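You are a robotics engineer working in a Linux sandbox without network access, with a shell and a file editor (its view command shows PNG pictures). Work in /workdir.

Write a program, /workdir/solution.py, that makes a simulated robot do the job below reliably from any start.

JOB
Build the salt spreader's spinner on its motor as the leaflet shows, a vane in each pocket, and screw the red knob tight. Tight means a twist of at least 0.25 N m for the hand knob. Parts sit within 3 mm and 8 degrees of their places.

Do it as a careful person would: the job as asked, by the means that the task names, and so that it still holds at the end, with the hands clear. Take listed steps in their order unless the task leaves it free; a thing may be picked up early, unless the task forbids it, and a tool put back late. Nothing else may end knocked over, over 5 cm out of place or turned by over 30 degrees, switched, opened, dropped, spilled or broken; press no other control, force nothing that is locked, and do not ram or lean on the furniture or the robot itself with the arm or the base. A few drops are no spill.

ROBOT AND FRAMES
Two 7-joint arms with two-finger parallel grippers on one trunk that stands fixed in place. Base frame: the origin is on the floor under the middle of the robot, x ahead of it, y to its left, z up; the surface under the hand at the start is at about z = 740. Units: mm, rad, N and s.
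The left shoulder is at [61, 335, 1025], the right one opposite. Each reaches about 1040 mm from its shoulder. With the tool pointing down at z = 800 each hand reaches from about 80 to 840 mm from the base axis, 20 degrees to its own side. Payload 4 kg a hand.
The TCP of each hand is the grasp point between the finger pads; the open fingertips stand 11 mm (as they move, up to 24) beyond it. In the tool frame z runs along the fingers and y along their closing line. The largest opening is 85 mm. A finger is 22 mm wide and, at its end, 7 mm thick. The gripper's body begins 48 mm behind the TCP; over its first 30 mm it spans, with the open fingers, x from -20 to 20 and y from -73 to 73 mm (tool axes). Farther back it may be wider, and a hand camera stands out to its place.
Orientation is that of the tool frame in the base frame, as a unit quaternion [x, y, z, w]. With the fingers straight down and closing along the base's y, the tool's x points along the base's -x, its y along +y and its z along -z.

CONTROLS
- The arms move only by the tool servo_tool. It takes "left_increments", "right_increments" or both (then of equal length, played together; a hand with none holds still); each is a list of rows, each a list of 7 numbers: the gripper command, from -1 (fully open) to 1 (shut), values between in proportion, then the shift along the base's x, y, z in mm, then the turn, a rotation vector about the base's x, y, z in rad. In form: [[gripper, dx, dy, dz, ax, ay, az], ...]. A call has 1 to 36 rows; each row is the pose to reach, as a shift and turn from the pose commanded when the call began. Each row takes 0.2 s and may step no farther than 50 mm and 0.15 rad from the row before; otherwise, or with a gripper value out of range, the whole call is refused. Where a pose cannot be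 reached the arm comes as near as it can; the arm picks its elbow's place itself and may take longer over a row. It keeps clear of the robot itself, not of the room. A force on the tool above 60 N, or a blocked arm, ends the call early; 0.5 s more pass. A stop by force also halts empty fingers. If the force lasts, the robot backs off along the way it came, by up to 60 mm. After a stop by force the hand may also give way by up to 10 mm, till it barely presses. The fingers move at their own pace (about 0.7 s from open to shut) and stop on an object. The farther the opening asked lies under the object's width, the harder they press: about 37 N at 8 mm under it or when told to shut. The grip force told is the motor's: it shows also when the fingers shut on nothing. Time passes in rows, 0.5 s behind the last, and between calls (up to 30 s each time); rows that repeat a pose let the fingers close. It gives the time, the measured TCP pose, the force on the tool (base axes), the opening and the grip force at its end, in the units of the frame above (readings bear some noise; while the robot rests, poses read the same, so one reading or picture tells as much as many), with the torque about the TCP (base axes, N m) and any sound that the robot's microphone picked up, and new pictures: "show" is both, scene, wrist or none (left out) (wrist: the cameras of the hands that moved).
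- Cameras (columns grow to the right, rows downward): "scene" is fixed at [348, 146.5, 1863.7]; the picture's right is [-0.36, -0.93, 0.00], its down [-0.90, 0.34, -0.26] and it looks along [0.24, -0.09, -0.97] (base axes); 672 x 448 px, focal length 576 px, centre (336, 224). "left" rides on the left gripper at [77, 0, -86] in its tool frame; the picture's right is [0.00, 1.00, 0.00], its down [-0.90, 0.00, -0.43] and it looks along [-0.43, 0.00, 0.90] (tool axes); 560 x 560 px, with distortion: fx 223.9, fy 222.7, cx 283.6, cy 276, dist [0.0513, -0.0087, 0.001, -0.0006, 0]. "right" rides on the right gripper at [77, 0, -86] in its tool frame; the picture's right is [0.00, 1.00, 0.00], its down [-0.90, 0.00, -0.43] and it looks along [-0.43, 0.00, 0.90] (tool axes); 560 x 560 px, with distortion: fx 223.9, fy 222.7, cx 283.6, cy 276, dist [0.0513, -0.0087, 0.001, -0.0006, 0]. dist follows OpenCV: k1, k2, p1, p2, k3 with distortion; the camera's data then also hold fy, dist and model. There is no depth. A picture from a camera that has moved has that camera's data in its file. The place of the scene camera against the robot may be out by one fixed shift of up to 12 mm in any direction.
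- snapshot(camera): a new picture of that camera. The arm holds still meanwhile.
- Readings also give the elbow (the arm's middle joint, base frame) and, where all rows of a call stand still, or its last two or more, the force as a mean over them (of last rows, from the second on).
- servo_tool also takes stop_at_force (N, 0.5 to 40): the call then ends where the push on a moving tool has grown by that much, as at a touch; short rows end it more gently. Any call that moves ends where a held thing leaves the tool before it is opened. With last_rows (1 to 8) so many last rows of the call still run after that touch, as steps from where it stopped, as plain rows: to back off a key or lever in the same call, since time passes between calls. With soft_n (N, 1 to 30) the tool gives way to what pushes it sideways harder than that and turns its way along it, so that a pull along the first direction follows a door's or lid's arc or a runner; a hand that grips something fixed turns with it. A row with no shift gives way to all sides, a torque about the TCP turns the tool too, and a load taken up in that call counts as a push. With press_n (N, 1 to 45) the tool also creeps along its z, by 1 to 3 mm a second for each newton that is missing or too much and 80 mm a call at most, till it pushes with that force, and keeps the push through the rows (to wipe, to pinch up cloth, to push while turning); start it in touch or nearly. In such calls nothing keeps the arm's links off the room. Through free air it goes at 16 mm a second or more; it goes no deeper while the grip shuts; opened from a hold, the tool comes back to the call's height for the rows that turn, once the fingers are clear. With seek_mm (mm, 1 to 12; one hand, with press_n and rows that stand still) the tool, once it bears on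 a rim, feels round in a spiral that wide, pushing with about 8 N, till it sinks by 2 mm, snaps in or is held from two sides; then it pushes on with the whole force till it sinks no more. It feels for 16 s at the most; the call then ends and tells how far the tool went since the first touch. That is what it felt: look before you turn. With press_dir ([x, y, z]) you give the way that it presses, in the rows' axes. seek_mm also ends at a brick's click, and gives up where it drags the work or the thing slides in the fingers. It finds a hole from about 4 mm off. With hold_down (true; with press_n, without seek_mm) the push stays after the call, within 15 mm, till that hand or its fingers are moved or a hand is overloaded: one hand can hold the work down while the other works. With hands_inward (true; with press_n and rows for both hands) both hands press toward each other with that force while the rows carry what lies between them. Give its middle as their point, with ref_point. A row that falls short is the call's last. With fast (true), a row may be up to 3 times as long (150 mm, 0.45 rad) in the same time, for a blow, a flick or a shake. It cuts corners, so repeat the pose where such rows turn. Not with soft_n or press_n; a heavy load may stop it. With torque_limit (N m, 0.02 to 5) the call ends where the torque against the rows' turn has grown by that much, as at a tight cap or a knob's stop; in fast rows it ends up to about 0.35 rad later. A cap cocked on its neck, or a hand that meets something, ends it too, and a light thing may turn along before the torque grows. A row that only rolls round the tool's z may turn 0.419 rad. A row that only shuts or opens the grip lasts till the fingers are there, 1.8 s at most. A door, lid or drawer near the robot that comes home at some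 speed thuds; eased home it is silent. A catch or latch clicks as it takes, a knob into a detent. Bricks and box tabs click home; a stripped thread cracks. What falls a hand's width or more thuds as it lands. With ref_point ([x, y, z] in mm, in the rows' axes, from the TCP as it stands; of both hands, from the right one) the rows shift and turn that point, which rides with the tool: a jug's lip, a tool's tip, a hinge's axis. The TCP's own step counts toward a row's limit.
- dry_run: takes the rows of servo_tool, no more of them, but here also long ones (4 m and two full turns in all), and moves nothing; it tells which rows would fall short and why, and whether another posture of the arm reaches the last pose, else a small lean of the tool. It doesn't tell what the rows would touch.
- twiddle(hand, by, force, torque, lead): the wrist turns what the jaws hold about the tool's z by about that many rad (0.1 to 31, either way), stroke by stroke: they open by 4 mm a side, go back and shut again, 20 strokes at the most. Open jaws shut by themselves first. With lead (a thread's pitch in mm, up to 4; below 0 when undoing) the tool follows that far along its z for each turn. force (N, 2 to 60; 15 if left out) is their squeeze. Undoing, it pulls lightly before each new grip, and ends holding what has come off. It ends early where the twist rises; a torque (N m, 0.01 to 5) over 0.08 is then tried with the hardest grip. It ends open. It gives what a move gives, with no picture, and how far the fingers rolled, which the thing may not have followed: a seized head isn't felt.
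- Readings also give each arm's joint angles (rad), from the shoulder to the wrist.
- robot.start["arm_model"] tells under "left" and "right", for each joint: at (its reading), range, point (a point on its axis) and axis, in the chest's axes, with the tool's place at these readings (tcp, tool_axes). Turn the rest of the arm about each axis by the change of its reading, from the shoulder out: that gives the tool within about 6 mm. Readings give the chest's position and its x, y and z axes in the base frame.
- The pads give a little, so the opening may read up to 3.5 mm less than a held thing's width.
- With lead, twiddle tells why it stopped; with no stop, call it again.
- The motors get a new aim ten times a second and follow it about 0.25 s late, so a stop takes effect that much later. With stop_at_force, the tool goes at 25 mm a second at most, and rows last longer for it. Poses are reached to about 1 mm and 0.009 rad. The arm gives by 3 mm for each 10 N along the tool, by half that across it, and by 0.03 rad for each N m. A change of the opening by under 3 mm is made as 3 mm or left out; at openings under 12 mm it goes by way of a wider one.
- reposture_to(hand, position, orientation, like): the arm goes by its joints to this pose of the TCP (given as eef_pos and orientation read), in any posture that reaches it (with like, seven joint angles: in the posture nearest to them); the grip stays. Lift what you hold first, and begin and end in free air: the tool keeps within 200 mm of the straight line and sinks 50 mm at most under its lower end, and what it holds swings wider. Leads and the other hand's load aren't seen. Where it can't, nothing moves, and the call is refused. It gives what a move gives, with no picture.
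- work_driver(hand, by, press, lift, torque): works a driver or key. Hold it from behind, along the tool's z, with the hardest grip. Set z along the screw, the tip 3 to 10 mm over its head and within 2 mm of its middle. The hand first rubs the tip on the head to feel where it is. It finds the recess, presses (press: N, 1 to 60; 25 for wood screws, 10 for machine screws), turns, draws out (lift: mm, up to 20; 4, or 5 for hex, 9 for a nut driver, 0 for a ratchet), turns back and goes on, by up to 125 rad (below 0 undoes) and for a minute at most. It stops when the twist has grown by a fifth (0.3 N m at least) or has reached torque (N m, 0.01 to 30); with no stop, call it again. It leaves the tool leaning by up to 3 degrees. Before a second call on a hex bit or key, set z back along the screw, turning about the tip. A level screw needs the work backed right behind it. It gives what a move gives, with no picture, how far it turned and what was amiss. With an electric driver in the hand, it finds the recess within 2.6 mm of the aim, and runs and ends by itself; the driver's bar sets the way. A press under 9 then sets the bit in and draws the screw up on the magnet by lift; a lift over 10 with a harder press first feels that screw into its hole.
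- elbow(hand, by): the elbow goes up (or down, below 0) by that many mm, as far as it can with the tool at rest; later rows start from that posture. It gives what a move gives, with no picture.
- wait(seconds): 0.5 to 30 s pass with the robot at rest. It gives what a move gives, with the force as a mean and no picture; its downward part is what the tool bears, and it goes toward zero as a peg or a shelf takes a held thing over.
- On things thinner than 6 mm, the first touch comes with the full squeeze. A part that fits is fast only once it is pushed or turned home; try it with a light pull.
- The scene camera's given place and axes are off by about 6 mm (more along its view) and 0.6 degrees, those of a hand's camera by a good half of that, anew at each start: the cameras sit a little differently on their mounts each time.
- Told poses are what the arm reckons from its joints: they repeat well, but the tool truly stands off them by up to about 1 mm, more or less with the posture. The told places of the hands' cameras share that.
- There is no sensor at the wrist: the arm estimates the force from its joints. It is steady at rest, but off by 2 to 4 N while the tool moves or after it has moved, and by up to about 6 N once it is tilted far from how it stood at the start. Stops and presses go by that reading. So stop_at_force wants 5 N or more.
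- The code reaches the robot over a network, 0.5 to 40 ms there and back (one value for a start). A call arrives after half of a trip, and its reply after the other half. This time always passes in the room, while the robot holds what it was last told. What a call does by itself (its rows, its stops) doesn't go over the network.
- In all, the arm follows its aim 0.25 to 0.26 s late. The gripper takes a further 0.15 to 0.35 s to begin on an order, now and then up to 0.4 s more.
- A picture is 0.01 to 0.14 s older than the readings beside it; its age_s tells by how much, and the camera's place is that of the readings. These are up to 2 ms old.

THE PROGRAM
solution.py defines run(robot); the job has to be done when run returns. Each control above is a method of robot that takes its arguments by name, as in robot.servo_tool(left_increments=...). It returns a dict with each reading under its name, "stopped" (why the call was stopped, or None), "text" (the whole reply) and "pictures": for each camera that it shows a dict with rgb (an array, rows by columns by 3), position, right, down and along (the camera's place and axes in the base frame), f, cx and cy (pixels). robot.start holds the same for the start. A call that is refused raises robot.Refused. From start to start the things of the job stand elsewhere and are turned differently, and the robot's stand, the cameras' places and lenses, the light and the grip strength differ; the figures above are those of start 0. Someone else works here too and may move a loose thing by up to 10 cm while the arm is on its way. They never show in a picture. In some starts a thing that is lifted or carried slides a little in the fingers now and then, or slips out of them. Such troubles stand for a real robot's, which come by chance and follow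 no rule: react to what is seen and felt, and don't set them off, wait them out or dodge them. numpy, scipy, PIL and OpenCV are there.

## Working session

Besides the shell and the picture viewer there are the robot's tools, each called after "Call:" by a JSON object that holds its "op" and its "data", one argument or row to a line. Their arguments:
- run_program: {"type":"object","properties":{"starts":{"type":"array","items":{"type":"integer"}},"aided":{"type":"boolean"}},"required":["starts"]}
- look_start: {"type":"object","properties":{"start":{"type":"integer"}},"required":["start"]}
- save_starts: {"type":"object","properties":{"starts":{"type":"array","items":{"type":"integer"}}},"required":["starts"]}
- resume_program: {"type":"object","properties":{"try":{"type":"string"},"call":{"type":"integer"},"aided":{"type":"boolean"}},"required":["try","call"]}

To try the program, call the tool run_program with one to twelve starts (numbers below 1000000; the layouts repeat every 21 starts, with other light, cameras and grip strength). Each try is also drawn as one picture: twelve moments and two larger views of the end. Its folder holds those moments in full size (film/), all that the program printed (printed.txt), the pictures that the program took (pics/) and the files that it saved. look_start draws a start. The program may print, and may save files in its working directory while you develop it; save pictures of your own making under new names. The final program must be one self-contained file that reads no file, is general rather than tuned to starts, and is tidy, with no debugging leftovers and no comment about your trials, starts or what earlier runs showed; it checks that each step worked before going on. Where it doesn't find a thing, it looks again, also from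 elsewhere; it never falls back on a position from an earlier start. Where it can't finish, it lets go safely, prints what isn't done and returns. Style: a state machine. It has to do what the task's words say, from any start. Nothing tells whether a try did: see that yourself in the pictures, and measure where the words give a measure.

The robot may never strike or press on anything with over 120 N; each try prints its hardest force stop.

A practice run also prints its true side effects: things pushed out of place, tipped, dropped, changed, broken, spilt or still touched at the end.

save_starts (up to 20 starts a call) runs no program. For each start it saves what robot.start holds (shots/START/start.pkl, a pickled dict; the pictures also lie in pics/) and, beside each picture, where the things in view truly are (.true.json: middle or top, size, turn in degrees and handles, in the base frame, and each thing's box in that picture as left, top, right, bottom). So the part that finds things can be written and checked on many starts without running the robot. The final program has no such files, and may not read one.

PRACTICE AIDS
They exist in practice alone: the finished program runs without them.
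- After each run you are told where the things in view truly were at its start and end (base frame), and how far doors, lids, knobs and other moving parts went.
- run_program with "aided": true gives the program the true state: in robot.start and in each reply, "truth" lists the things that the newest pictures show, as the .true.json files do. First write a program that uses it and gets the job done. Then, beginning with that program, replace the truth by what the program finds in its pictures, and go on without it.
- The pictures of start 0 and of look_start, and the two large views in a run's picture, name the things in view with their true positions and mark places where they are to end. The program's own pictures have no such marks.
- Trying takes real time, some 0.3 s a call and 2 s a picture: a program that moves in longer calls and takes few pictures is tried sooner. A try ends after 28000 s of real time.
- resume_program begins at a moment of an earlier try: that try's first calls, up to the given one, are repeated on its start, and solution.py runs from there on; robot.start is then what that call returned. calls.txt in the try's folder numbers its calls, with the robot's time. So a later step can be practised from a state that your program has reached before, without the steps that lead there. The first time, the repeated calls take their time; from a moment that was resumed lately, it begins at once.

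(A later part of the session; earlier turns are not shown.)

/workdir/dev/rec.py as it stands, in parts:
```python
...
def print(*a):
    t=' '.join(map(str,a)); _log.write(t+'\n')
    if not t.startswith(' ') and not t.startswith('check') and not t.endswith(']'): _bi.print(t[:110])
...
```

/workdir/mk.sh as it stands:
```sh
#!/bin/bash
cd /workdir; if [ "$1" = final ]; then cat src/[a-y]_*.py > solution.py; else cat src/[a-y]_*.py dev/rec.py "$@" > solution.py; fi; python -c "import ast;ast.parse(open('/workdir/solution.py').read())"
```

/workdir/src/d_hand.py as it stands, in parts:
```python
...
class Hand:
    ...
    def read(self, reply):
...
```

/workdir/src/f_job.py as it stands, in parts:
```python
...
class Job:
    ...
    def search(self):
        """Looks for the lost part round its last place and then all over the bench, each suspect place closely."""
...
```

View /workdir/runs/026_start121/film.png

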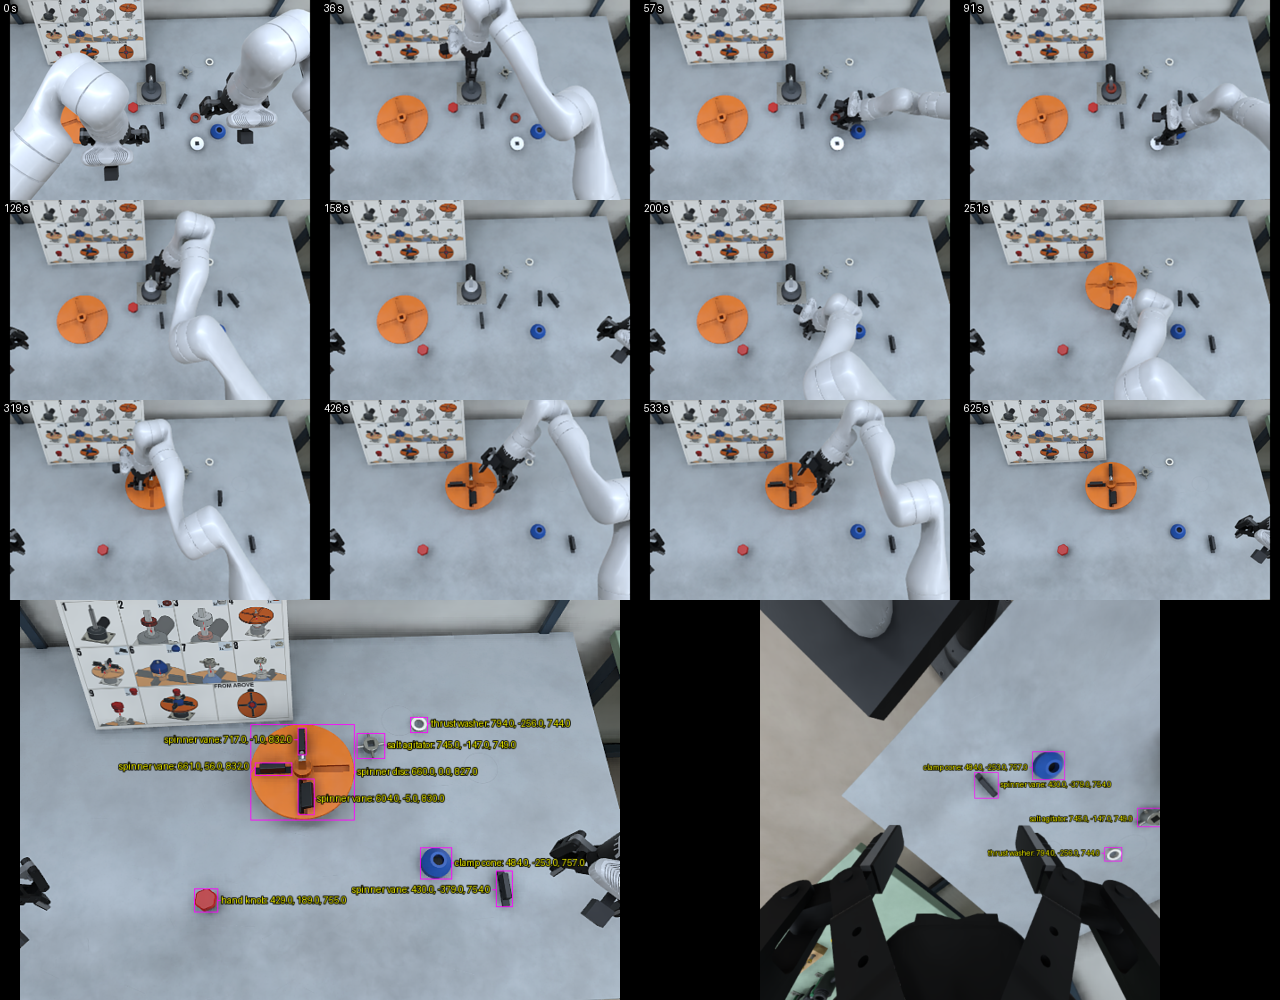

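```bash
cd /workdir; ls runs | tail -15; ls runs/026_start121 runs/026_start121/pics | head -150 | tr '\n' ' '; echo; awk '{printf "%s:%s:%s ", $1,$2,substr($4,1,5)}' runs/026_start121/calls.txt
```

```text
024_start114
024_start115
024_start116
026_start117
026_start118
026_start119
026_start120
026_start121
026_start122
026_start123
026_start124
026_start125
026_start126
026_start127
026_start128
runs/026_start121: calls.txt film film.png pics printed.txt solution.py  runs/026_start121/pics: 000_left.json 000_left.png 000_right.json 000_right.png 000_scene.json 000_scene.png 004_left.json 004_left.png 006_left.json 006_left.png 008_left.json 008_left.png 011_left.json 011_left.png 013_left.json 013_left.png 017_right.json 017_right.png 020_right.json 020_right.png 022_right.json 022_right.png 024_right.json 024_right.png 027_right.json 027_right.png 030_right.json 030_right.png 034_right.json 034_right.png 037_right.json 037_right.png 043_right.json 043_right.png 052_right.json 052_right.png 055_right.json 055_right.png 060_right.json 060_right.png 064_right.json 064_right.png 069_right.json 069_right.png 077_right.json 077_right.png 080_right.json 080_right.png 086_left.json 086_left.png 090_left.json 090_left.png 099_left.json 099_left.png 104_right.json 104_right.png 107_right.json 107_right.png 117_right.json 117_right.png 120_right.json 120_right.png 124_right.json 124_right.png 133_right.json 133_right.png 137_left.json 137_left.png 141_left.json 141_left.png 145_left.json 145_left.png 154_left.json 154_left.png 156_left.json 156_left.png 159_right.json 159_right.png 163_right.json 163_right.png 168_right.json 168_right.png 181_right.json 181_right.png 184_right.json 184_right.png 186_right.json 186_right.png 189_right.json 189_right.png 196_right.json 196_right.png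 208_right.json 208_right.png 210_right.json 210_right.png 213_right.json 213_right.png 217_right.json 217_right.png 223_right.json 223_right.png 236_right.json 236_right.png 238_right.json 238_right.png 244_right.json 244_right.png 246_right.json 246_right.png 248_right.json 248_right.png 253_right.json 253_right.png 255_right.json 255_right.png 257_right.json 257_right.png 259_right.json 259_right.png 261_right.json 261_right.png 265_right.json 265_right.png 267_right.json 267_right.png 269_right.json 269_right.png 271_right.json 271_right.png 273_right.json 273_right.png 275_right.json 275_right.png 278_right.json 278_right.png 280_right.json 280_right.png 283_right.json 283_right.png 286_right.json 
1:3.1:servo 2:5.4:servo 3:5.5:snaps 4:8.6:servo 5:8.7:snaps 6:10.2:servo 7:10.3:snaps 8:13.6:servo 9:13.7:snaps 10:15.0:servo 11:15.1:snaps 12:29.9:servo 13:33.1:servo 14:33.1:snaps 15:36.2:servo 16:36.3:snaps 17:37.9:servo 18:37.9:snaps 19:41.2:servo 20:41.3:snaps 21:42.7:servo 22:42.7:snaps 23:46.8:servo 24:46.8:snaps 25:48.7:servo 26:52.4:servo 27:52.4:snaps 28:53.8:servo 29:56.1:servo 30:56.1:snaps 31:57.5:servo 32:59.2:servo 33:64.4:servo 34:64.5:snaps 35:65.5:servo 36:67.6:servo 37:70.1:servo 38:75.6:servo 39:77.1:servo 40:80.0:servo 41:80.1:snaps 42:84.1:servo 43:84.1:snaps 44:85.6:servo 45:91.4:servo 46:93.3:servo 47:93.3:snaps 48:94.6:servo 49:97.0:servo 50:97.0:snaps 51:99.1:servo 52:100.8:servo 53:106.0:servo 54:106.0:snaps 55:107.0:servo 56:109.0:servo 57:111.3:servo 58:116.4:servo 59:118.1:servo 60:120.8:servo 61:120.9:snaps 62:125.7:servo 63:125.7:snaps 64:131.2:servo 65:133.9:servo 66:135.4:servo 67:138.5:servo 68:138.6:snaps 69:139.9:servo 70:142.2:servo 71:142.2:snaps 72:144.1:servo 73:145.8:servo 74:148.6:servo 75:149.7:servo 76:152.6:servo 77:153.9:servo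 78:155.4:servo 79:155.5:snaps 80:157.7:servo 81:159.1:servo 82:162.2:servo 83:162.2:snaps 84:163.5:servo 85:165.8:servo 86:165.9:snaps 87:167.9:servo 88:169.7:servo 89:173.4:servo 90:174.5:servo 91:177.5:servo 92:178.8:servo 93:180.3:servo 94:180.3:snaps 95:181.9:servo 96:185.5:servo 97:185.5:snaps 98:186.7:servo 99:189.0:servo 100:189.1:snaps 101:190.4:servo 102:192.2:servo 103:194.7:servo 104:195.8:servo 105:198.8:servo 106:200.1:servo 107:201.6:servo 108:201.6:snaps 109:204.7:servo 110:206.1:servo 111:209.3:servo 112:209.3:snaps 113:210.6:servo 114:212.9:servo 115:213.0:snaps 116:214.4:servo 117:216.1:servo 118:223.2:servo 119:223.3:snaps 120:224.3:servo 121:226.2:servo 122:228.6:servo 123:232.5:servo 124:233.8:servo 125:236.3:servo 126:236.3:snaps 127:239.9:servo 128:239.9:snaps 129:244.6:servo 130:247.5:servo 131:247.5:snaps 132:248.7:servo 133:251.1:servo 134:251.1:snaps 135:252.5:servo 136:254.2:servo 137:259.2:servo 138:260.4:servo 139:260.4:snaps 140:261.4:servo 141:262.8:servo 142:265.3:servo 143:266.2:servo 144:268.6:servo 145:269.9:servo 146:271.9:servo 147:272.9:servo 148:274.6:servo 149:276.3:servo 150:277.2:servo 151:277.2:snaps 152:282.2:servo 153:282.2:snaps 154:287.4:servo 155:287.4:snaps 156:288.6:servo 157:291.0:servo 158:291.0:snaps 159:292.6:servo 160:294.3:servo 161:302.1:servo 162:302.8:servo 163:303.9:servo 164:303.9:snaps 165:305.0:servo 166:306.3:servo 167:308.6:servo 168:311.8:servo 169:312.9:servo 170:315.9:servo 171:317.1:servo 172:318.8:servo 173:320.3:servo 174:321.3:servo 175:321.3:snaps 176:324.9:servo 177:324.9:snaps 178:331.4:servo 179:333.5:servo 180:333.5:snaps 181:334.8:servo 182:337.1:servo 183:337.1:snaps 184:338.1:servo 185:339.6:servo 186:341.3:servo 187:345.9:servo 188:347.0:servo 189:347.0:snaps 190:348.1:servo 191:349.4:servo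 192:351.7:servo 193:352.8:servo 194:354.8:servo 195:355.7:servo 196:359.6:servo 197:362.9:servo 198:364.7:servo 199:366.2:servo 200:367.1:servo 201:367.1:snaps 202:370.8:servo 203:370.8:snaps 204:372.1:servo 205:373.4:servo 206:375.6:servo 207:377.2:servo 208:377.2:snaps 209:381.7:servo 210:381.8:snaps 211:386.3:servo 212:386.4:snaps 213:389.9:servo 214:394.7:repos 215:398.4:servo 216:398.5:snaps 217:404.6:servo 218:404.6:snaps 219:407.1:servo 220:407.2:snaps 221:410.3:servo 222:410.4:snaps 223:415.7:servo 224:415.8:snaps 225:425.6:servo 226:427.6:servo 227:427.6:snaps 228:432.0:servo 229:432.0:snaps 230:435.4:servo 231:435.4:snaps 232:437.9:servo 233:438.0:snaps 234:443.6:servo 235:443.6:snaps 236:445.4:servo 237:445.4:snaps 238:448.6:servo 239:448.6:snaps 240:454.4:servo 241:454.4:snaps 242:464.9:servo 243:467.4:servo 244:467.4:snaps 245:472.5:servo 246:472.6:snaps 247:476.1:servo 248:476.1:snaps 249:478.6:servo 250:478.7:snaps 251:484.4:servo 252:484.4:snaps 253:486.1:servo 254:486.1:snaps 255:489.3:servo 256:489.3:snaps 257:494.7:servo 258:494.8:snaps 259:504.2:servo 260:506.1:servo 261:506.2:snaps 262:510.5:servo 263:510.6:snaps 264:513.9:servo 265:513.9:snaps 266:516.5:servo 267:516.5:snaps 268:521.9:servo 269:521.9:snaps 270:524.5:servo 271:524.5:snaps 272:527.8:servo 273:527.8:snaps 274:533.2:servo 275:533.2:snaps 276:543.0:servo 277:545.0:servo 278:545.0:snaps 279:549.4:servo 280:549.4:snaps 281:552.8:servo 282:552.8:snaps 283:555.4:servo 284:555.4:snaps 285:560.9:servo 286:561.0:snaps 287:562.7:servo 288:562.7:snaps 289:565.9:servo 290:565.9:snaps 291:571.5:servo 292:571.5:snaps 293:581.1:servo 294:583.1:servo 295:583.1:snaps 296:587.4:servo 297:587.5:snaps 298:590.8:servo 299:590.8:snaps 300:593.4:servo 301:593.4:snaps 302:598.5:servo 303:598.5:snaps 304:601.1:servo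 305:601.1:snaps 306:604.3:servo 307:604.3:snaps 308:609.7:servo 309:609.7:snaps 310:623.0:servo 311:624.9:servo 
```

```bash
cd /workdir; python - <<'E'
import cv2,numpy as np
ims=[]
for n in ['213','217','223','236','238','244','246','248','253','255','257','259']:
    im=cv2.imread(f'runs/026_start121/pics/{n}_right.png'); cv2.putText(im,n,(5,25),0,0.8,(0,255,255),2); ims.append(im[0:440,60:500])
cv2.imwrite('pics/m121.png',np.vstack([np.hstack(ims[i:i+4]) for i in (0,4,8)]))
E
```

```text
(no output)
```

View /workdir/pics/m121.png

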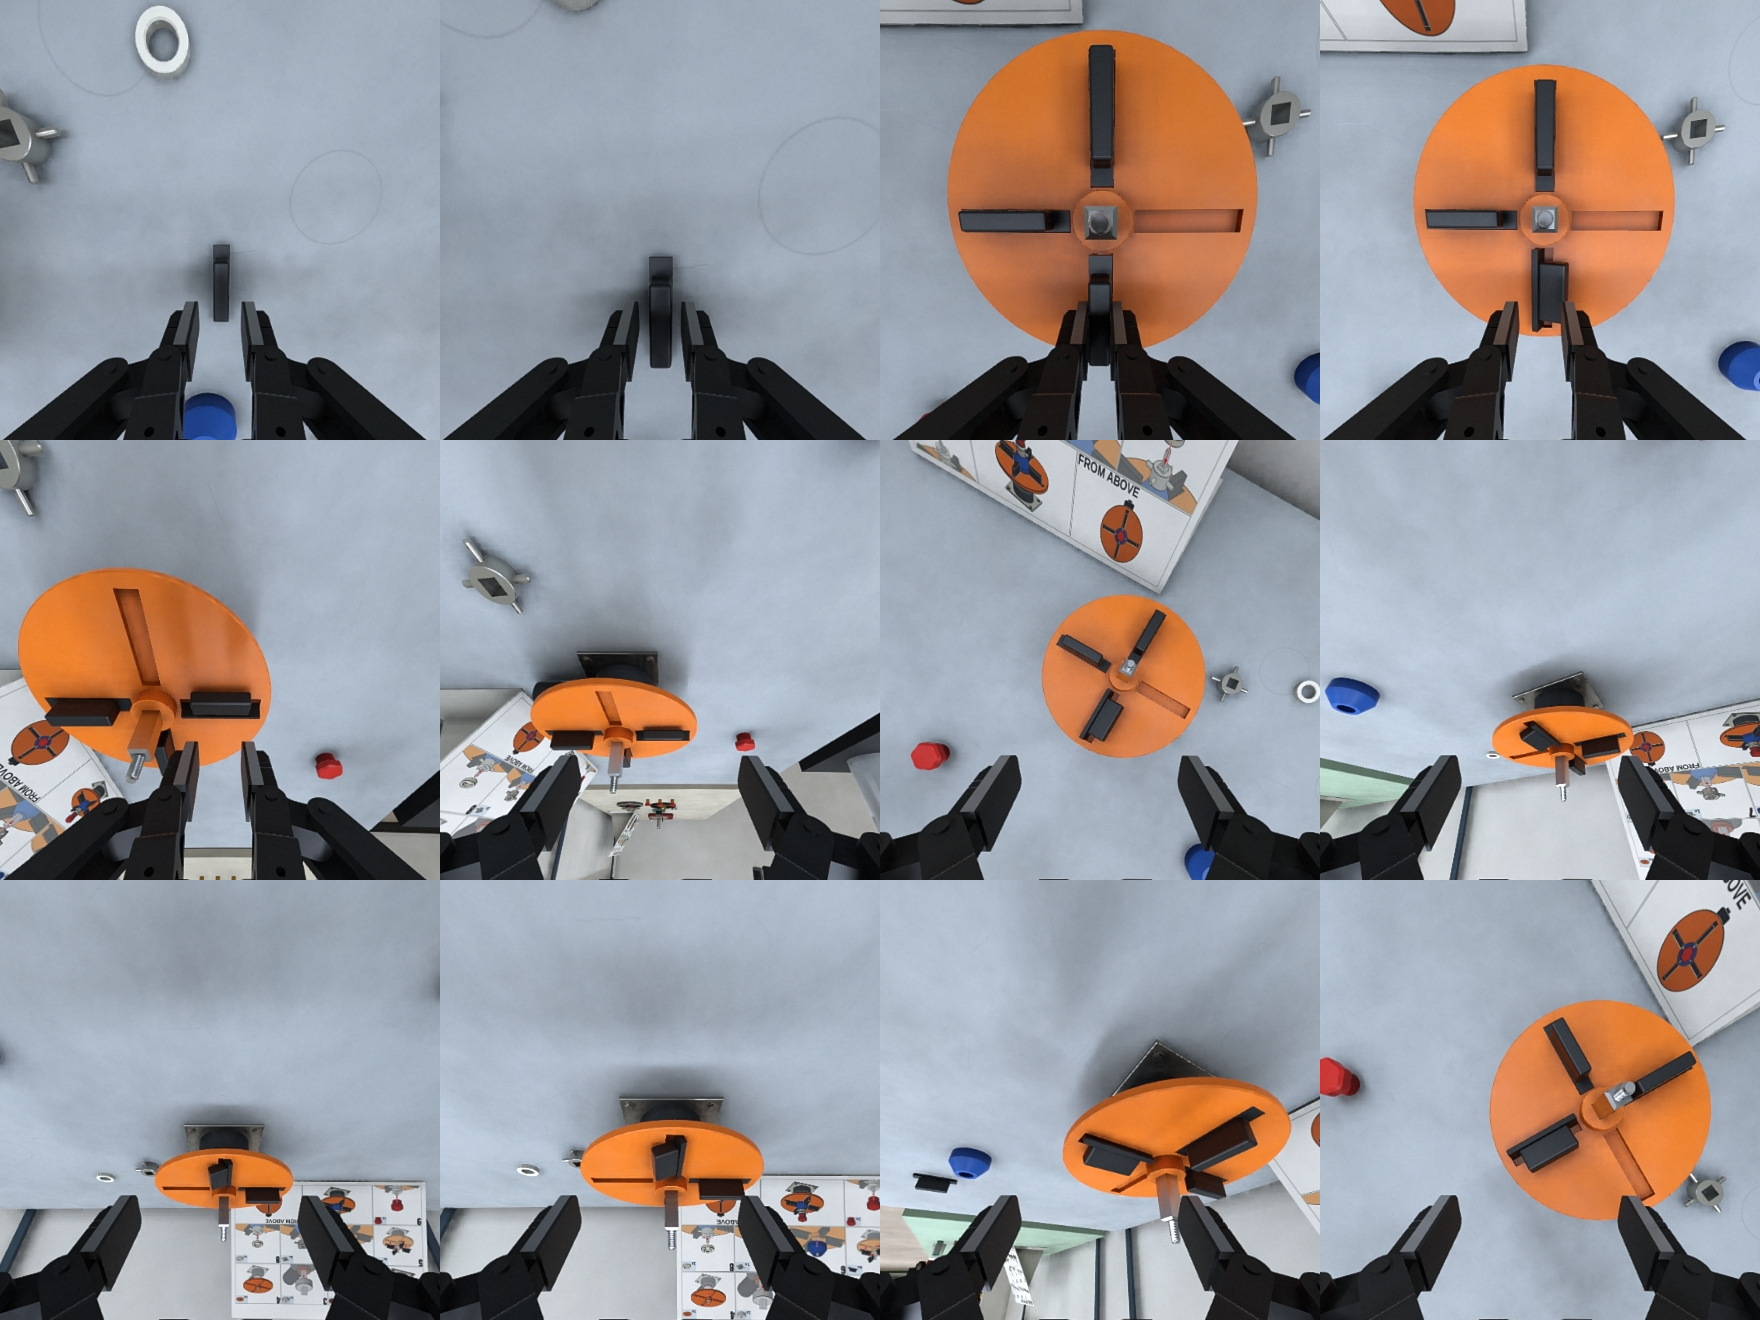

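```bash
cd /workdir; cp -r src src_026; cat > solution.py <<'E'
def run(robot):
    print([l for l in robot.start['text'].split('\n') if 'left_' not in l and 'chest' not in l and 'truth' not in l and 'joint' not in l and 'elbow' not in l])
    r=robot.snapshot(camera='right')
    print([(x['name'],x['centre'],x['yaw'],x['tilt']) for x in r['truth'] if 'vane' in x['name'] or 'disc' in x['name']])
E
```

```text
(no output)
```

Call:
{"op": "resume_program", "data": {
  "try": "026_start121",
  "call": 191,
  "aided": true
}}

```text
start 121: the program ran to its end; ended at 349 s after 1 calls; force stops 0; side effects: sp vane2 is still touched; picture: runs/027_start121/film.png
truly, at the start (base frame, mm): shaft seal middle [544.0, -171.0, 745.0], turned -97.0 degrees; drive hub middle [438.0, -166.0, 750.0], turned -89.0 degrees; spinner disc middle [560.0, 276.0, 752.0], turned -72.0 degrees; spinner vane middle [541.0, -37.0, 754.0], turned 2.0 degrees; spinner vane middle [619.0, -125.0, 754.0], turned -31.0 degrees; spinner vane middle [625.0, -279.0, 754.0], turned -5.0 degrees; spinner vane middle [613.0, -334.0, 754.0], turned 29.0 degrees; clamp cone middle [484.0, -253.0, 757.0], turned -86.0 degrees; salt agitator middle [745.0, -147.0, 749.0], turned -84.0 degrees; thrust washer middle [794.0, -256.0, 744.0], turned -74.0 degrees; hand knob middle [592.0, 75.0, 755.0], turned -122.0 degrees
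truly, at the end (base frame, mm): shaft seal middle [661.0, 0.0, 790.0], turned -172.0 degrees; drive hub middle [660.0, 0.0, 805.0], turned 179.0 degrees; spinner disc middle [660.0, 0.0, 827.0], turned -90.0 degrees; spinner vane middle [717.0, -1.0, 832.0], turned 0.0 degrees; spinner vane middle [430.0, -379.0, 754.0], turned 0.0 degrees; spinner vane middle [606.0, 1.0, 844.0], turned 0.0 degrees; spinner vane middle [661.0, 56.0, 832.0], turned 91.0 degrees; clamp cone middle [484.0, -253.0, 757.0], turned -86.0 degrees; salt agitator middle [745.0, -147.0, 749.0], turned -84.0 degrees; thrust washer middle [794.0, -256.0, 744.0], turned -74.0 degrees; hand knob middle [429.0, 189.0, 755.0], turned 171.0 degrees; leaflet middle [907.0, 226.0, 873.0], turned -89.0 degrees
['time: 349.4', 'right_eef_pos: [602.5, 1.0, 866.8]', 'right_orientation: [0.995, 0.002, 0.103, -0.003]', 'right_ft_force: [-1.1, -0.3, -1.4]', 'right_wrist_torque: [0.1, -0.12, 0.07]', 'right_finger_gap: 12.1', 'right_grasp_force: 42.4']
[('spinner disc', [660.0, 0.0, 827.0], -90.0, 0), ('spinner vane', [717.0, -1.0, 832.0], 0.0, 0), ('spinner vane', [430.0, -379.0, 754.0], 0.0, 0), ('spinner vane', [606.0, 1.0, 844.0], 0.0, 0), ('spinner vane', [661.0, 56.0, 832.0], 91.0, 0)]
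```

Call:
{"op": "resume_program", "data": {
  "try": "026_start121",
  "call": 193,
  "aided": true
}}

```text
start 121: the program ran to its end; ended at 353 s after 1 calls; force stops 0; side effects: sp vane2 is still touched; picture: runs/028_start121/film.png
truly, at the start (base frame, mm): shaft seal middle [544.0, -171.0, 745.0], turned -97.0 degrees; drive hub middle [438.0, -166.0, 750.0], turned -89.0 degrees; spinner disc middle [560.0, 276.0, 752.0], turned -72.0 degrees; spinner vane middle [541.0, -37.0, 754.0], turned 2.0 degrees; spinner vane middle [619.0, -125.0, 754.0], turned -31.0 degrees; spinner vane middle [625.0, -279.0, 754.0], turned -5.0 degrees; spinner vane middle [613.0, -334.0, 754.0], turned 29.0 degrees; clamp cone middle [484.0, -253.0, 757.0], turned -86.0 degrees; salt agitator middle [745.0, -147.0, 749.0], turned -84.0 degrees; thrust washer middle [794.0, -256.0, 744.0], turned -74.0 degrees; hand knob middle [592.0, 75.0, 755.0], turned -122.0 degrees
truly, at the end (base frame, mm): spinner disc middle [660.0, 0.0, 827.0], turned -90.0 degrees; spinner vane middle [716.0, 0.0, 833.0], turned 0.0 degrees; spinner vane middle [430.0, -379.0, 754.0], turned 0.0 degrees; spinner vane middle [607.0, 2.0, 837.0], turned 0.0 degrees; spinner vane middle [660.0, 56.0, 832.0], turned 91.0 degrees; clamp cone middle [484.0, -253.0, 757.0], turned -86.0 degrees; salt agitator middle [745.0, -147.0, 749.0], turned -84.0 degrees; thrust washer middle [794.0, -256.0, 744.0], turned -74.0 degrees; hand knob middle [429.0, 189.0, 755.0], turned 171.0 degrees; leaflet middle [907.0, 226.0, 873.0], turned -89.0 degrees
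['time: 352.8', 'right_eef_pos: [602.8, 1.5, 859.9]', 'right_orientation: [0.994, 0.003, 0.109, -0.004]', 'right_ft_force: [-2.8, 0.2, 7.5]', 'right_wrist_torque: [0.08, -0.43, 0.07]', 'right_finger_gap: 12.1', 'right_grasp_force: 42.4']
[('spinner disc', [660.0, 0.0, 827.0], -90.0, 1), ('spinner vane', [716.0, 0.0, 833.0], 0.0, 1), ('spinner vane', [430.0, -379.0, 754.0], 0.0, 0), ('spinner vane', [607.0, 2.0, 837.0], 0.0, 1), ('spinner vane', [660.0, 56.0, 832.0], 91.0, 1)]
```

Call:
{"op": "resume_program", "data": {
  "try": "026_start121",
  "call": 195,
  "aided": true
}}

```text
start 121: the program ran to its end; ended at 356 s after 1 calls; force stops 0; side effects: sp vane2 is still touched; picture: runs/029_start121/film.png
truly, at the start (base frame, mm): shaft seal middle [544.0, -171.0, 745.0], turned -97.0 degrees; drive hub middle [438.0, -166.0, 750.0], turned -89.0 degrees; spinner disc middle [560.0, 276.0, 752.0], turned -72.0 degrees; spinner vane middle [541.0, -37.0, 754.0], turned 2.0 degrees; spinner vane middle [619.0, -125.0, 754.0], turned -31.0 degrees; spinner vane middle [625.0, -279.0, 754.0], turned -5.0 degrees; spinner vane middle [613.0, -334.0, 754.0], turned 29.0 degrees; clamp cone middle [484.0, -253.0, 757.0], turned -86.0 degrees; salt agitator middle [745.0, -147.0, 749.0], turned -84.0 degrees; thrust washer middle [794.0, -256.0, 744.0], turned -74.0 degrees; hand knob middle [592.0, 75.0, 755.0], turned -122.0 degrees
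truly, at the end (base frame, mm): spinner disc middle [660.0, 0.0, 827.0], turned -90.0 degrees; spinner vane middle [716.0, 0.0, 833.0], turned 0.0 degrees; spinner vane middle [430.0, -379.0, 754.0], turned 0.0 degrees; spinner vane middle [608.0, 2.0, 837.0], turned 0.0 degrees; spinner vane middle [660.0, 56.0, 832.0], turned 91.0 degrees; clamp cone middle [484.0, -253.0, 757.0], turned -86.0 degrees; salt agitator middle [745.0, -147.0, 749.0], turned -84.0 degrees; thrust washer middle [794.0, -256.0, 744.0], turned -74.0 degrees; hand knob middle [429.0, 189.0, 755.0], turned 171.0 degrees; leaflet middle [907.0, 226.0, 873.0], turned -89.0 degrees
['time: 355.7', 'right_eef_pos: [603.3, 2.1, 859.9]', 'right_orientation: [0.994, 0.002, 0.11, -0.002]', 'right_ft_force: [-4.5, -0.5, 6.5]', 'right_wrist_torque: [0.03, -0.28, 0.0]', 'right_finger_gap: 12.1', 'right_grasp_force: 42.4']
[('spinner disc', [660.0, 0.0, 827.0], -90.0, 1), ('spinner vane', [716.0, 0.0, 833.0], 0.0, 1), ('spinner vane', [430.0, -379.0, 754.0], 0.0, 0), ('spinner vane', [608.0, 2.0, 837.0], 0.0, 1), ('spinner vane', [660.0, 56.0, 832.0], 91.0, 1)]
```

Call:
{"op": "resume_program", "data": {
  "try": "026_start121",
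  "call": 196,
  "aided": true
}}

```text
start 121: the program ran to its end; ended at 360 s after 1 calls; force stops 0; side effects: sp vane2 is still touched; picture: runs/030_start121/film.png
truly, at the start (base frame, mm): shaft seal middle [544.0, -171.0, 745.0], turned -97.0 degrees; drive hub middle [438.0, -166.0, 750.0], turned -89.0 degrees; spinner disc middle [560.0, 276.0, 752.0], turned -72.0 degrees; spinner vane middle [541.0, -37.0, 754.0], turned 2.0 degrees; spinner vane middle [619.0, -125.0, 754.0], turned -31.0 degrees; spinner vane middle [625.0, -279.0, 754.0], turned -5.0 degrees; spinner vane middle [613.0, -334.0, 754.0], turned 29.0 degrees; clamp cone middle [484.0, -253.0, 757.0], turned -86.0 degrees; salt agitator middle [745.0, -147.0, 749.0], turned -84.0 degrees; thrust washer middle [794.0, -256.0, 744.0], turned -74.0 degrees; hand knob middle [592.0, 75.0, 755.0], turned -122.0 degrees
truly, at the end (base frame, mm): spinner disc middle [660.0, 0.0, 827.0], turned -90.0 degrees; spinner vane middle [716.0, 0.0, 834.0], turned 0.0 degrees; spinner vane middle [430.0, -379.0, 754.0], turned 0.0 degrees; spinner vane middle [595.0, 2.0, 836.0], turned 0.0 degrees; spinner vane middle [660.0, 56.0, 832.0], turned 91.0 degrees; clamp cone middle [484.0, -253.0, 757.0], turned -86.0 degrees; salt agitator middle [745.0, -147.0, 749.0], turned -84.0 degrees; thrust washer middle [794.0, -256.0, 744.0], turned -74.0 degrees; hand knob middle [429.0, 189.0, 755.0], turned 171.0 degrees; leaflet middle [907.0, 226.0, 873.0], turned -89.0 degrees
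['time: 359.6', 'right_eef_pos: [590.5, 1.6, 858.9]', 'right_orientation: [0.993, 0.002, 0.115, -0.003]', 'right_ft_force: [-1.0, -0.4, 6.8]', 'right_wrist_torque: [0.12, -0.56, 0.14]', 'right_finger_gap: 12.1', 'right_grasp_force: 42.4']
[('spinner disc', [660.0, 0.0, 827.0], -90.0, 2), ('spinner vane', [716.0, 0.0, 834.0], 0.0, 2), ('spinner vane', [430.0, -379.0, 754.0], 0.0, 0), ('spinner vane', [595.0, 2.0, 836.0], 0.0, 2), ('spinner vane', [660.0, 56.0, 832.0], 91.0, 2)]
```

Call:
{"op": "resume_program", "data": {
  "try": "026_start121",
  "call": 197,
  "aided": true
}}

```text
start 121: the program ran to its end; ended at 363 s after 1 calls; force stops 0; side effects: sp vane2 is still touched; picture: runs/031_start121/film.png
truly, at the start (base frame, mm): shaft seal middle [544.0, -171.0, 745.0], turned -97.0 degrees; drive hub middle [438.0, -166.0, 750.0], turned -89.0 degrees; spinner disc middle [560.0, 276.0, 752.0], turned -72.0 degrees; spinner vane middle [541.0, -37.0, 754.0], turned 2.0 degrees; spinner vane middle [619.0, -125.0, 754.0], turned -31.0 degrees; spinner vane middle [625.0, -279.0, 754.0], turned -5.0 degrees; spinner vane middle [613.0, -334.0, 754.0], turned 29.0 degrees; clamp cone middle [484.0, -253.0, 757.0], turned -86.0 degrees; salt agitator middle [745.0, -147.0, 749.0], turned -84.0 degrees; thrust washer middle [794.0, -256.0, 744.0], turned -74.0 degrees; hand knob middle [592.0, 75.0, 755.0], turned -122.0 degrees
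truly, at the end (base frame, mm): spinner disc middle [660.0, 0.0, 827.0], turned -90.0 degrees; spinner vane middle [716.0, 0.0, 833.0], turned 0.0 degrees; spinner vane middle [430.0, -379.0, 754.0], turned 0.0 degrees; spinner vane middle [605.0, 3.0, 837.0], turned 0.0 degrees; spinner vane middle [660.0, 56.0, 832.0], turned 90.0 degrees; clamp cone middle [484.0, -253.0, 757.0], turned -86.0 degrees; salt agitator middle [745.0, -147.0, 749.0], turned -84.0 degrees; thrust washer middle [794.0, -256.0, 744.0], turned -74.0 degrees; hand knob middle [429.0, 189.0, 755.0], turned 171.0 degrees; leaflet middle [907.0, 226.0, 873.0], turned -89.0 degrees
['time: 362.9', 'right_eef_pos: [600.3, 2.7, 859.6]', 'right_orientation: [0.994, 0.003, 0.111, 0.0]', 'right_ft_force: [-4.3, -1.4, 7.1]', 'right_wrist_torque: [0.15, -0.43, 0.17]', 'right_finger_gap: 12.1', 'right_grasp_force: 42.4']
[('spinner disc', [660.0, 0.0, 827.0], -90.0, 1), ('spinner vane', [716.0, 0.0, 833.0], 0.0, 1), ('spinner vane', [430.0, -379.0, 754.0], 0.0, 0), ('spinner vane', [605.0, 3.0, 837.0], 0.0, 1), ('spinner vane', [660.0, 56.0, 832.0], 90.0, 1)]
```

```bash
cd /workdir; ./mk.sh final; python - <<'E'
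import re,glob,numpy as np
for f in sorted(glob.glob('runs/024_*/log.txt')+glob.glob('runs/02[0-3]_*/log.txt')):
    L=open(f).read().split('\n')
    for i,l in enumerate(L):
        if l.startswith('SEAT_VANE'):
            out=[];last=None
            j=i+1
            while j<len(L) and (L[j].startswith(' ')):
                m=re.match(r'\s+[rl] t=\S+ n=\d+ \[(.*?)\].*err=\[(.*?)\] F=\[(.*?)\]',L[j])
                if m:
                    p=np.array(m[1].split(),float); e=np.array(m[2].split(),float)
                    st='stopped' in L[j]
                    if 'seek' in L[j]: out.append(f'FEEL dz{p[2]-last[2]:.1f}')
                    elif 'press_n' in L[j]:
                        out.append((f"{np.hypot(*(p-last)[:2]):.0f}{'!' if st else ' '}" if 'stop_at' in L[j] else 'b')+f'({p[2]-z0:.1f})')
                    elif 'stop_at' in L[j]:
                        z0=p[2]; out=[f"e{e[2]:.1f}{'!' if st else ''}"]
                    last=p
                j+=1
            k=j
            while k<len(L) and k<j+25 and not L[k].startswith('check'): k+=1
            c=re.search(r'\[(.*?)\]',L[k]) if k<len(L) and L[k].startswith('check') else None
            v=np.array(c[1].split(),float) if c else None
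            print(f[5:8],f[14:17],l[-7:-1],' '.join(out), None if v is None else f'z {v[2]:.1f} {v[5]:.1f}')
E
```

```text
024 105 vane 1 e0.8 2!(-1.0) b(-1.6) 1!(-1.7) b(-1.9) z -0.3 0.2
024 105 vane 2 e1.2 2!(-1.1) b(-1.6) 2!(-2.9) b(-3.1) z -0.6 -0.2
024 105 vane 3 e5.1! FEEL dz-5.8 0!(-5.5) b(-6.0) 2!(-6.4) b(-7.1) z -0.0 -0.3
024 105 vane 4 e4.0 1!(0.3) b(-0.1) 2!(-0.4) b(-0.8) z 0.2 -0.6
024 106 vane 1 e2.6 4!(-1.9) b(-2.3) 1!(-2.6) b(-2.9) z 0.6 -0.9
024 106 vane 2 e2.0 2!(-1.2) b(-1.4) 1!(-1.8) b(-2.0) z -1.7 -1.7
024 106 vane 3 e3.6 1!(1.3) b(1.0) 5!(-1.5) b(-3.0) z -1.4 0.8
024 106 vane 4 e6.0! FEEL dz-6.7 1!(-6.4) b(-6.6) 2!(-6.7) b(-7.0) z -1.4 -2.2
024 107 vane 1 e2.6 2!(-1.7) b(-2.1) 1!(-2.1) b(-2.2) z -0.9 1.3
024 107 vane 2 e2.5 4!(-1.7) b(-2.2) 1!(-2.5) b(-2.8) z -0.1 0.2
024 107 vane 3 e0.7 1!(0.5) b(0.3) 3!(-0.1) b(-0.2) z -0.1 -1.1
024 107 vane 4 e5.9! FEEL dz-6.8 2!(-6.2) b(-6.9) 2!(-6.3) b(-7.4) z -2.4 -2.6
024 108 vane 1 e3.0 2!(-0.9) b(-1.5) 2!(-1.6) b(-1.9) z 0.9 -0.9
024 108 vane 2 e3.9 2!(0.5) b(0.4) 2!(-0.1) b(-0.3) z -0.9 -1.2
024 108 vane 3 e7.6! FEEL dz-0.1 1!(0.6) b(0.2) 5!(-6.1) b(-6.6) z 0.1 -0.5
024 108 vane 4 e0.5 1!(0.4) b(0.2) 2!(-0.2) b(-0.7) z -0.9 -0.7
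024 109 vane 1 e7.8! FEEL dz-6.2 2!(-5.2) b(-5.8) 1!(-6.1) b(-6.2) z -2.9 -1.6
024 109 vane 2 e0.1 2!(-0.7) b(-1.2) 2!(-1.7) b(-2.0) z -0.3 -0.6
024 109 vane 3 e4.8 0!(0.6) b(0.4) 6!(-4.3) b(-6.5) z -1.2 -2.3
024 109 vane 4 e3.0 1!(0.4) b(0.1) 2!(-0.6) b(-0.8) z -0.4 -0.5
024 110 vane 1 e3.1 4!(-1.6) b(-2.2) 1!(-2.5) b(-2.7) z -2.2 -1.4
024 110 vane 2 e0.8 2!(0.8) b(0.5) 2!(0.0) b(-0.2) z 2.3 1.8
024 110 vane 3 e6.4 FEEL dz-5.3 2!(-5.2) b(-5.6) 2!(-6.2) b(-6.6) z 1.0 -0.9
024 110 vane 4 e-0.4 0!(0.3) b(0.1) 2!(0.0) b(-0.5) z 1.6 1.8
024 111 vane 1 e2.3 3!(-1.6) b(-2.1) 1!(-2.4) b(-2.5) z -1.1 1.1
024 111 vane 2 e0.5 2!(-1.5) b(-1.7) 2!(-2.1) b(-2.3) z -0.3 -0.5
024 111 vane 3 e5.6 1!(0.0) b(-0.2) 5!(-4.8) b(-7.1) z -3.6 1.1
024 111 vane 4 e-0.3 1!(0.2) b(0.0) 2!(-0.1) b(-0.7) z -0.2 -0.4
024 112 vane 1 e3.1 3!(-1.5) b(-2.1) 1!(-2.3) b(-2.5) z 1.1 -0.7
024 112 vane 2 e-0.1 2!(0.8) b(0.1) 2!(0.1) b(-0.2) z -0.4 -0.9
024 112 vane 3 e0.3 0!(0.0) b(-0.1) 2!(-0.1) b(-0.8) z 0.1 -0.6
024 112 vane 4 e1.0 1!(0.4) b(0.3) 2!(-0.3) b(-0.4) z -0.7 -0.8
024 113 vane 1 e2.8 2!(-1.1) b(-1.6) 1!(-1.8) b(-2.0) z -1.1 -0.7
024 113 vane 2 e3.6 3!(-1.0) b(-1.7) 1!(-1.8) b(-2.4) z -2.0 -1.6
024 113 vane 3 e0.3 0!(-0.1) b(-0.4) 2!(-0.7) b(-1.4) z -0.6 -1.7
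024 113 vane 4 e3.6 1!(1.0) b(0.5) 2!(-0.2) b(-0.5) z 1.8 1.8
024 114 vane 1 e0.1 3!(0.2) b(-0.4) 2!(-0.9) b(-1.3) z -1.2 -0.8
024 114 vane 2 e0.8 2!(0.5) b(-0.2) 2!(-1.1) b(-1.4) z -2.0 -2.1
024 114 vane 3 e4.8! 1!(-4.2) b(-4.6) 2!(-5.1) b(-6.0) z -2.6 0.5
024 114 vane 4 e0.5 1!(0.0) b(-0.5) 2!(-0.9) b(-1.6) z -1.6 -1.5
024 115 vane 1 e5.2 3!(0.6) b(0.2) 1!(-0.6) b(-0.9) z 0.8 -0.8
024 115 vane 2 e0.3 2!(0.0) b(-0.3) 1!(-1.0) b(-1.3) z -1.9 -2.1
024 115 vane 3 e0.9 1!(0.2) b(-0.3) 2!(-0.7) b(-1.2) z -1.2 1.6
024 115 vane 4 e0.7 1!(-0.1) b(-0.6) 2!(-0.9) b(-1.4) z 0.2 -0.4
024 116 vane 1 e5.8 7!(0.8) b(0.3) 16 (-0.3) b(-4.0) z 0.6 4.6
024 116 vane 1 e-0.1 2!(0.4) b(-0.1) 1!(-0.3) b(-0.5) z 1.6 -0.8
024 116 vane 2 e-0.2 2!(0.0) b(-0.2) 2!(0.0) b(-0.1) z -0.2 -0.2
024 116 vane 3 e7.0! FEEL dz-6.8 1!(-6.8) b(-7.2) 2!(-6.6) b(-7.4) z -2.4 -3.6
024 116 vane 4 e6.2 FEEL dz-5.4 2!(-5.0) b(-5.4) 2!(-5.3) b(-5.8) z -0.8 -1.0
```

```bash
cd /workdir; cat dev/resume.sh dev/h_drop.py; cat dev/tplan.py; ls runs/024_start116 | grep -E "seat_vane|check"; ls runs/024_start109 | grep -E "seat_vane"
```

```text
#!/bin/bash
# usage: [STOP=n] [EXTRA=file] resume.sh RUN/job_NNN_x ... : builds solution.py that resumes any of these; stops after n more steps
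cd /workdir; ./mk.sh $EXTRA
python - "$@" <<'P'
import sys,base64,glob,os
B=[]
for a in sys.argv[1:]:
    f=sorted(glob.glob(f'/workdir/runs/{a}*.pkl'))[0]; print(f)
    B.append((int(f.split('job_')[1].split('_')[0]),base64.b64encode(open(f,'rb').read()).decode()))
open('/workdir/solution.py','a').write(f"""
import base64 as _b64
def run(robot):
    best=None
    for n,b in {B!r}:
        name,d=_pk.loads(_b64.b64decode(b)); J=_unpack(d,_Counted(robot),{{}})
        e=sum(np.linalg.norm(h.pose.t-robot.start[h.side+'_eef_pos']) for h in J.hands)
        if best is None or e<best[0]: best=(e,n,name,J)
    e,_calls[0],name,J=best; J._state=name; _job[0]=J; J.steps=J.steps[:{os.environ.get('STOP',99)}]
    if 'experiment' in globals(): return experiment(J)
    J.run(State[name.upper()])
""")
P


# harness: drop parts on purpose, real search
_rng=np.random.default_rng()
_carry=Job.carry
_dropped=set()
_P={'seal':.4,'hub':.4,'disc':.4,'vane':.3,'cone':.5,'agitator':.5,'washer':.5,'knob':.3}
def _drop(self):
    hand=self.hand
    stance=best_release(self.plan,self.held,self.step,self.bench)[1]
    balls=np.vstack([hand_balls(hand.gap),load_balls(self.plan.part.kind,self.held)])
    way=in_steps([hand.stance,*route(hand,stance,balls,self.bench.things(),self.bench.motor.pose.t,True)],22.)
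    k=int(_rng.integers(1,max(len(way)-3,2))); lo=max(k-12,0)
    if lo: hand.go(*way[:lo],pace=23)
    g=[hand.grip]*(k-lo)+[1-2*(self.plan.width+10)/85]*3
    rows=[[a,*map(float,s.t-hand.aim.t),*map(float,rot_vector(s.pose.R@hand.aim.R.T))] for a,s in zip(g,way[lo:k+3])]
    hand.grip=g[-1]; hand.read(self.robot.servo_tool(**{hand.side+'_increments':rows}))
    print('  DROP',self.plan.part.kind,way[k].t)
def _dcarry(self):
    if self.plan.spot is None and self.step.name not in _dropped:
        _dropped.add(self.step.name)
        if _rng.random()<_P[self.step.kind]:
            _drop(self); raise Setback('dropped '+self.step.name)
    return _carry(self)
Job.carry=_dcarry
from lib import *
class FR:
    def __init__(s,n): s.start=pickle.load(open(f'/workdir/shots/{n}/start.pkl','rb'))
LEAF={0:(824,285,-2),1:(812,201,-4),2:(802,308,0),3:(805,143,-1),4:(810,261,1),5:(813,268,-1),6:(805,304,-2),7:(812,266,-1),8:(808,289,2),9:(800,178,-5),10:(804,207,3),11:(809,280,0),12:(806,201,4),13:(804,200,1),14:(802,271,-1),15:(802,127,4),16:(815,224,1),17:(816,264,-2),18:(802,190,2),19:(814,212,-1)}
def sim(s,verbose=True):
    J=Job(FR(s)); T=truth(s); J.bench.motor=T[-1]; J.bench.loose=T[:-1]; x,y,a=LEAF[s]; J.bench.leaflet=Thing('leaflet',upright(x,y,740,np.radians(a)))
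    if len(T)!=12: print(s,'only',len(T))
    def at(h,st): h.pose=st.pose; h.heading=st.heading
    for h in J.hands: h.motor=T[-1].pose; at(h,PARKED[h.side])
    out=[]; t0=time.time()
    while J.steps:
        if not J.bench.ready(J.step.kind): J.steps.pop(0); continue
        r=J.choose()
        if r is not State.APPROACH: out.append(f'FAIL {J.step.name}'); break
        p=J.plan; h=p.hand; h.gap=p.width+SLACK; ax=T[-1].pose.t
        w1=route(h,p.pick.shifted(p.away),hand_balls(h.gap),J.bench.things(),ax); at(h,p.pick.shifted(p.away))
        J.bench.loose.remove(p.part); held=p.held; aside=p.spot is not None
        c,st=best_release(p,held,J.step,J.bench)
        w2=route(h,st,np.vstack([hand_balls(p.width),load_balls(p.part.kind,held)]),J.bench.things(),ax,True); at(h,st)
        p.part.pose=st.raised(-(HOVER if aside else J.step.rise)).pose@held
        out.append(f'{p.part.kind[:4]}{"*" if aside else ""} {h.side[0]} {p.pick.heading:.1f}>{st.heading:.1f} l{p.pick.lean} c{p.cost:.0f}')
        if aside: p.part.pose=upright(*p.part.pose.t[:2],740,p.part.pose.yaw); J.bench.loose.append(p.part)
        else: J.bench.built[J.step.name]=p.part; J.steps.pop(0); sv=side_view(h,p.part,J.bench.things()); route(h,sv,hand_balls(h.gap),J.bench.things(),ax); at(h,sv)
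    print(s,f'{time.time()-t0:.0f}s',' | '.join(out))
if __name__=='__main__':
  for s in (map(int,sys.argv[1:]) if sys.argv[1:] else range(20)): sim(s)
job_036_check.pkl
job_056_check.pkl
job_116_check.pkl
job_131_seat_vane.pkl
job_141_check.pkl
job_209_seat_vane.pkl
job_218_check.pkl
job_236_seat_vane.pkl
job_246_check.pkl
job_261_seat_vane.pkl
job_271_check.pkl
job_285_seat_vane.pkl
job_296_check.pkl
job_317_check.pkl
job_338_check.pkl
job_356_check.pkl
job_384_check.pkl
job_129_seat_vane.pkl
job_154_seat_vane.pkl
job_178_seat_vane.pkl
job_203_seat_vane.pkl
```

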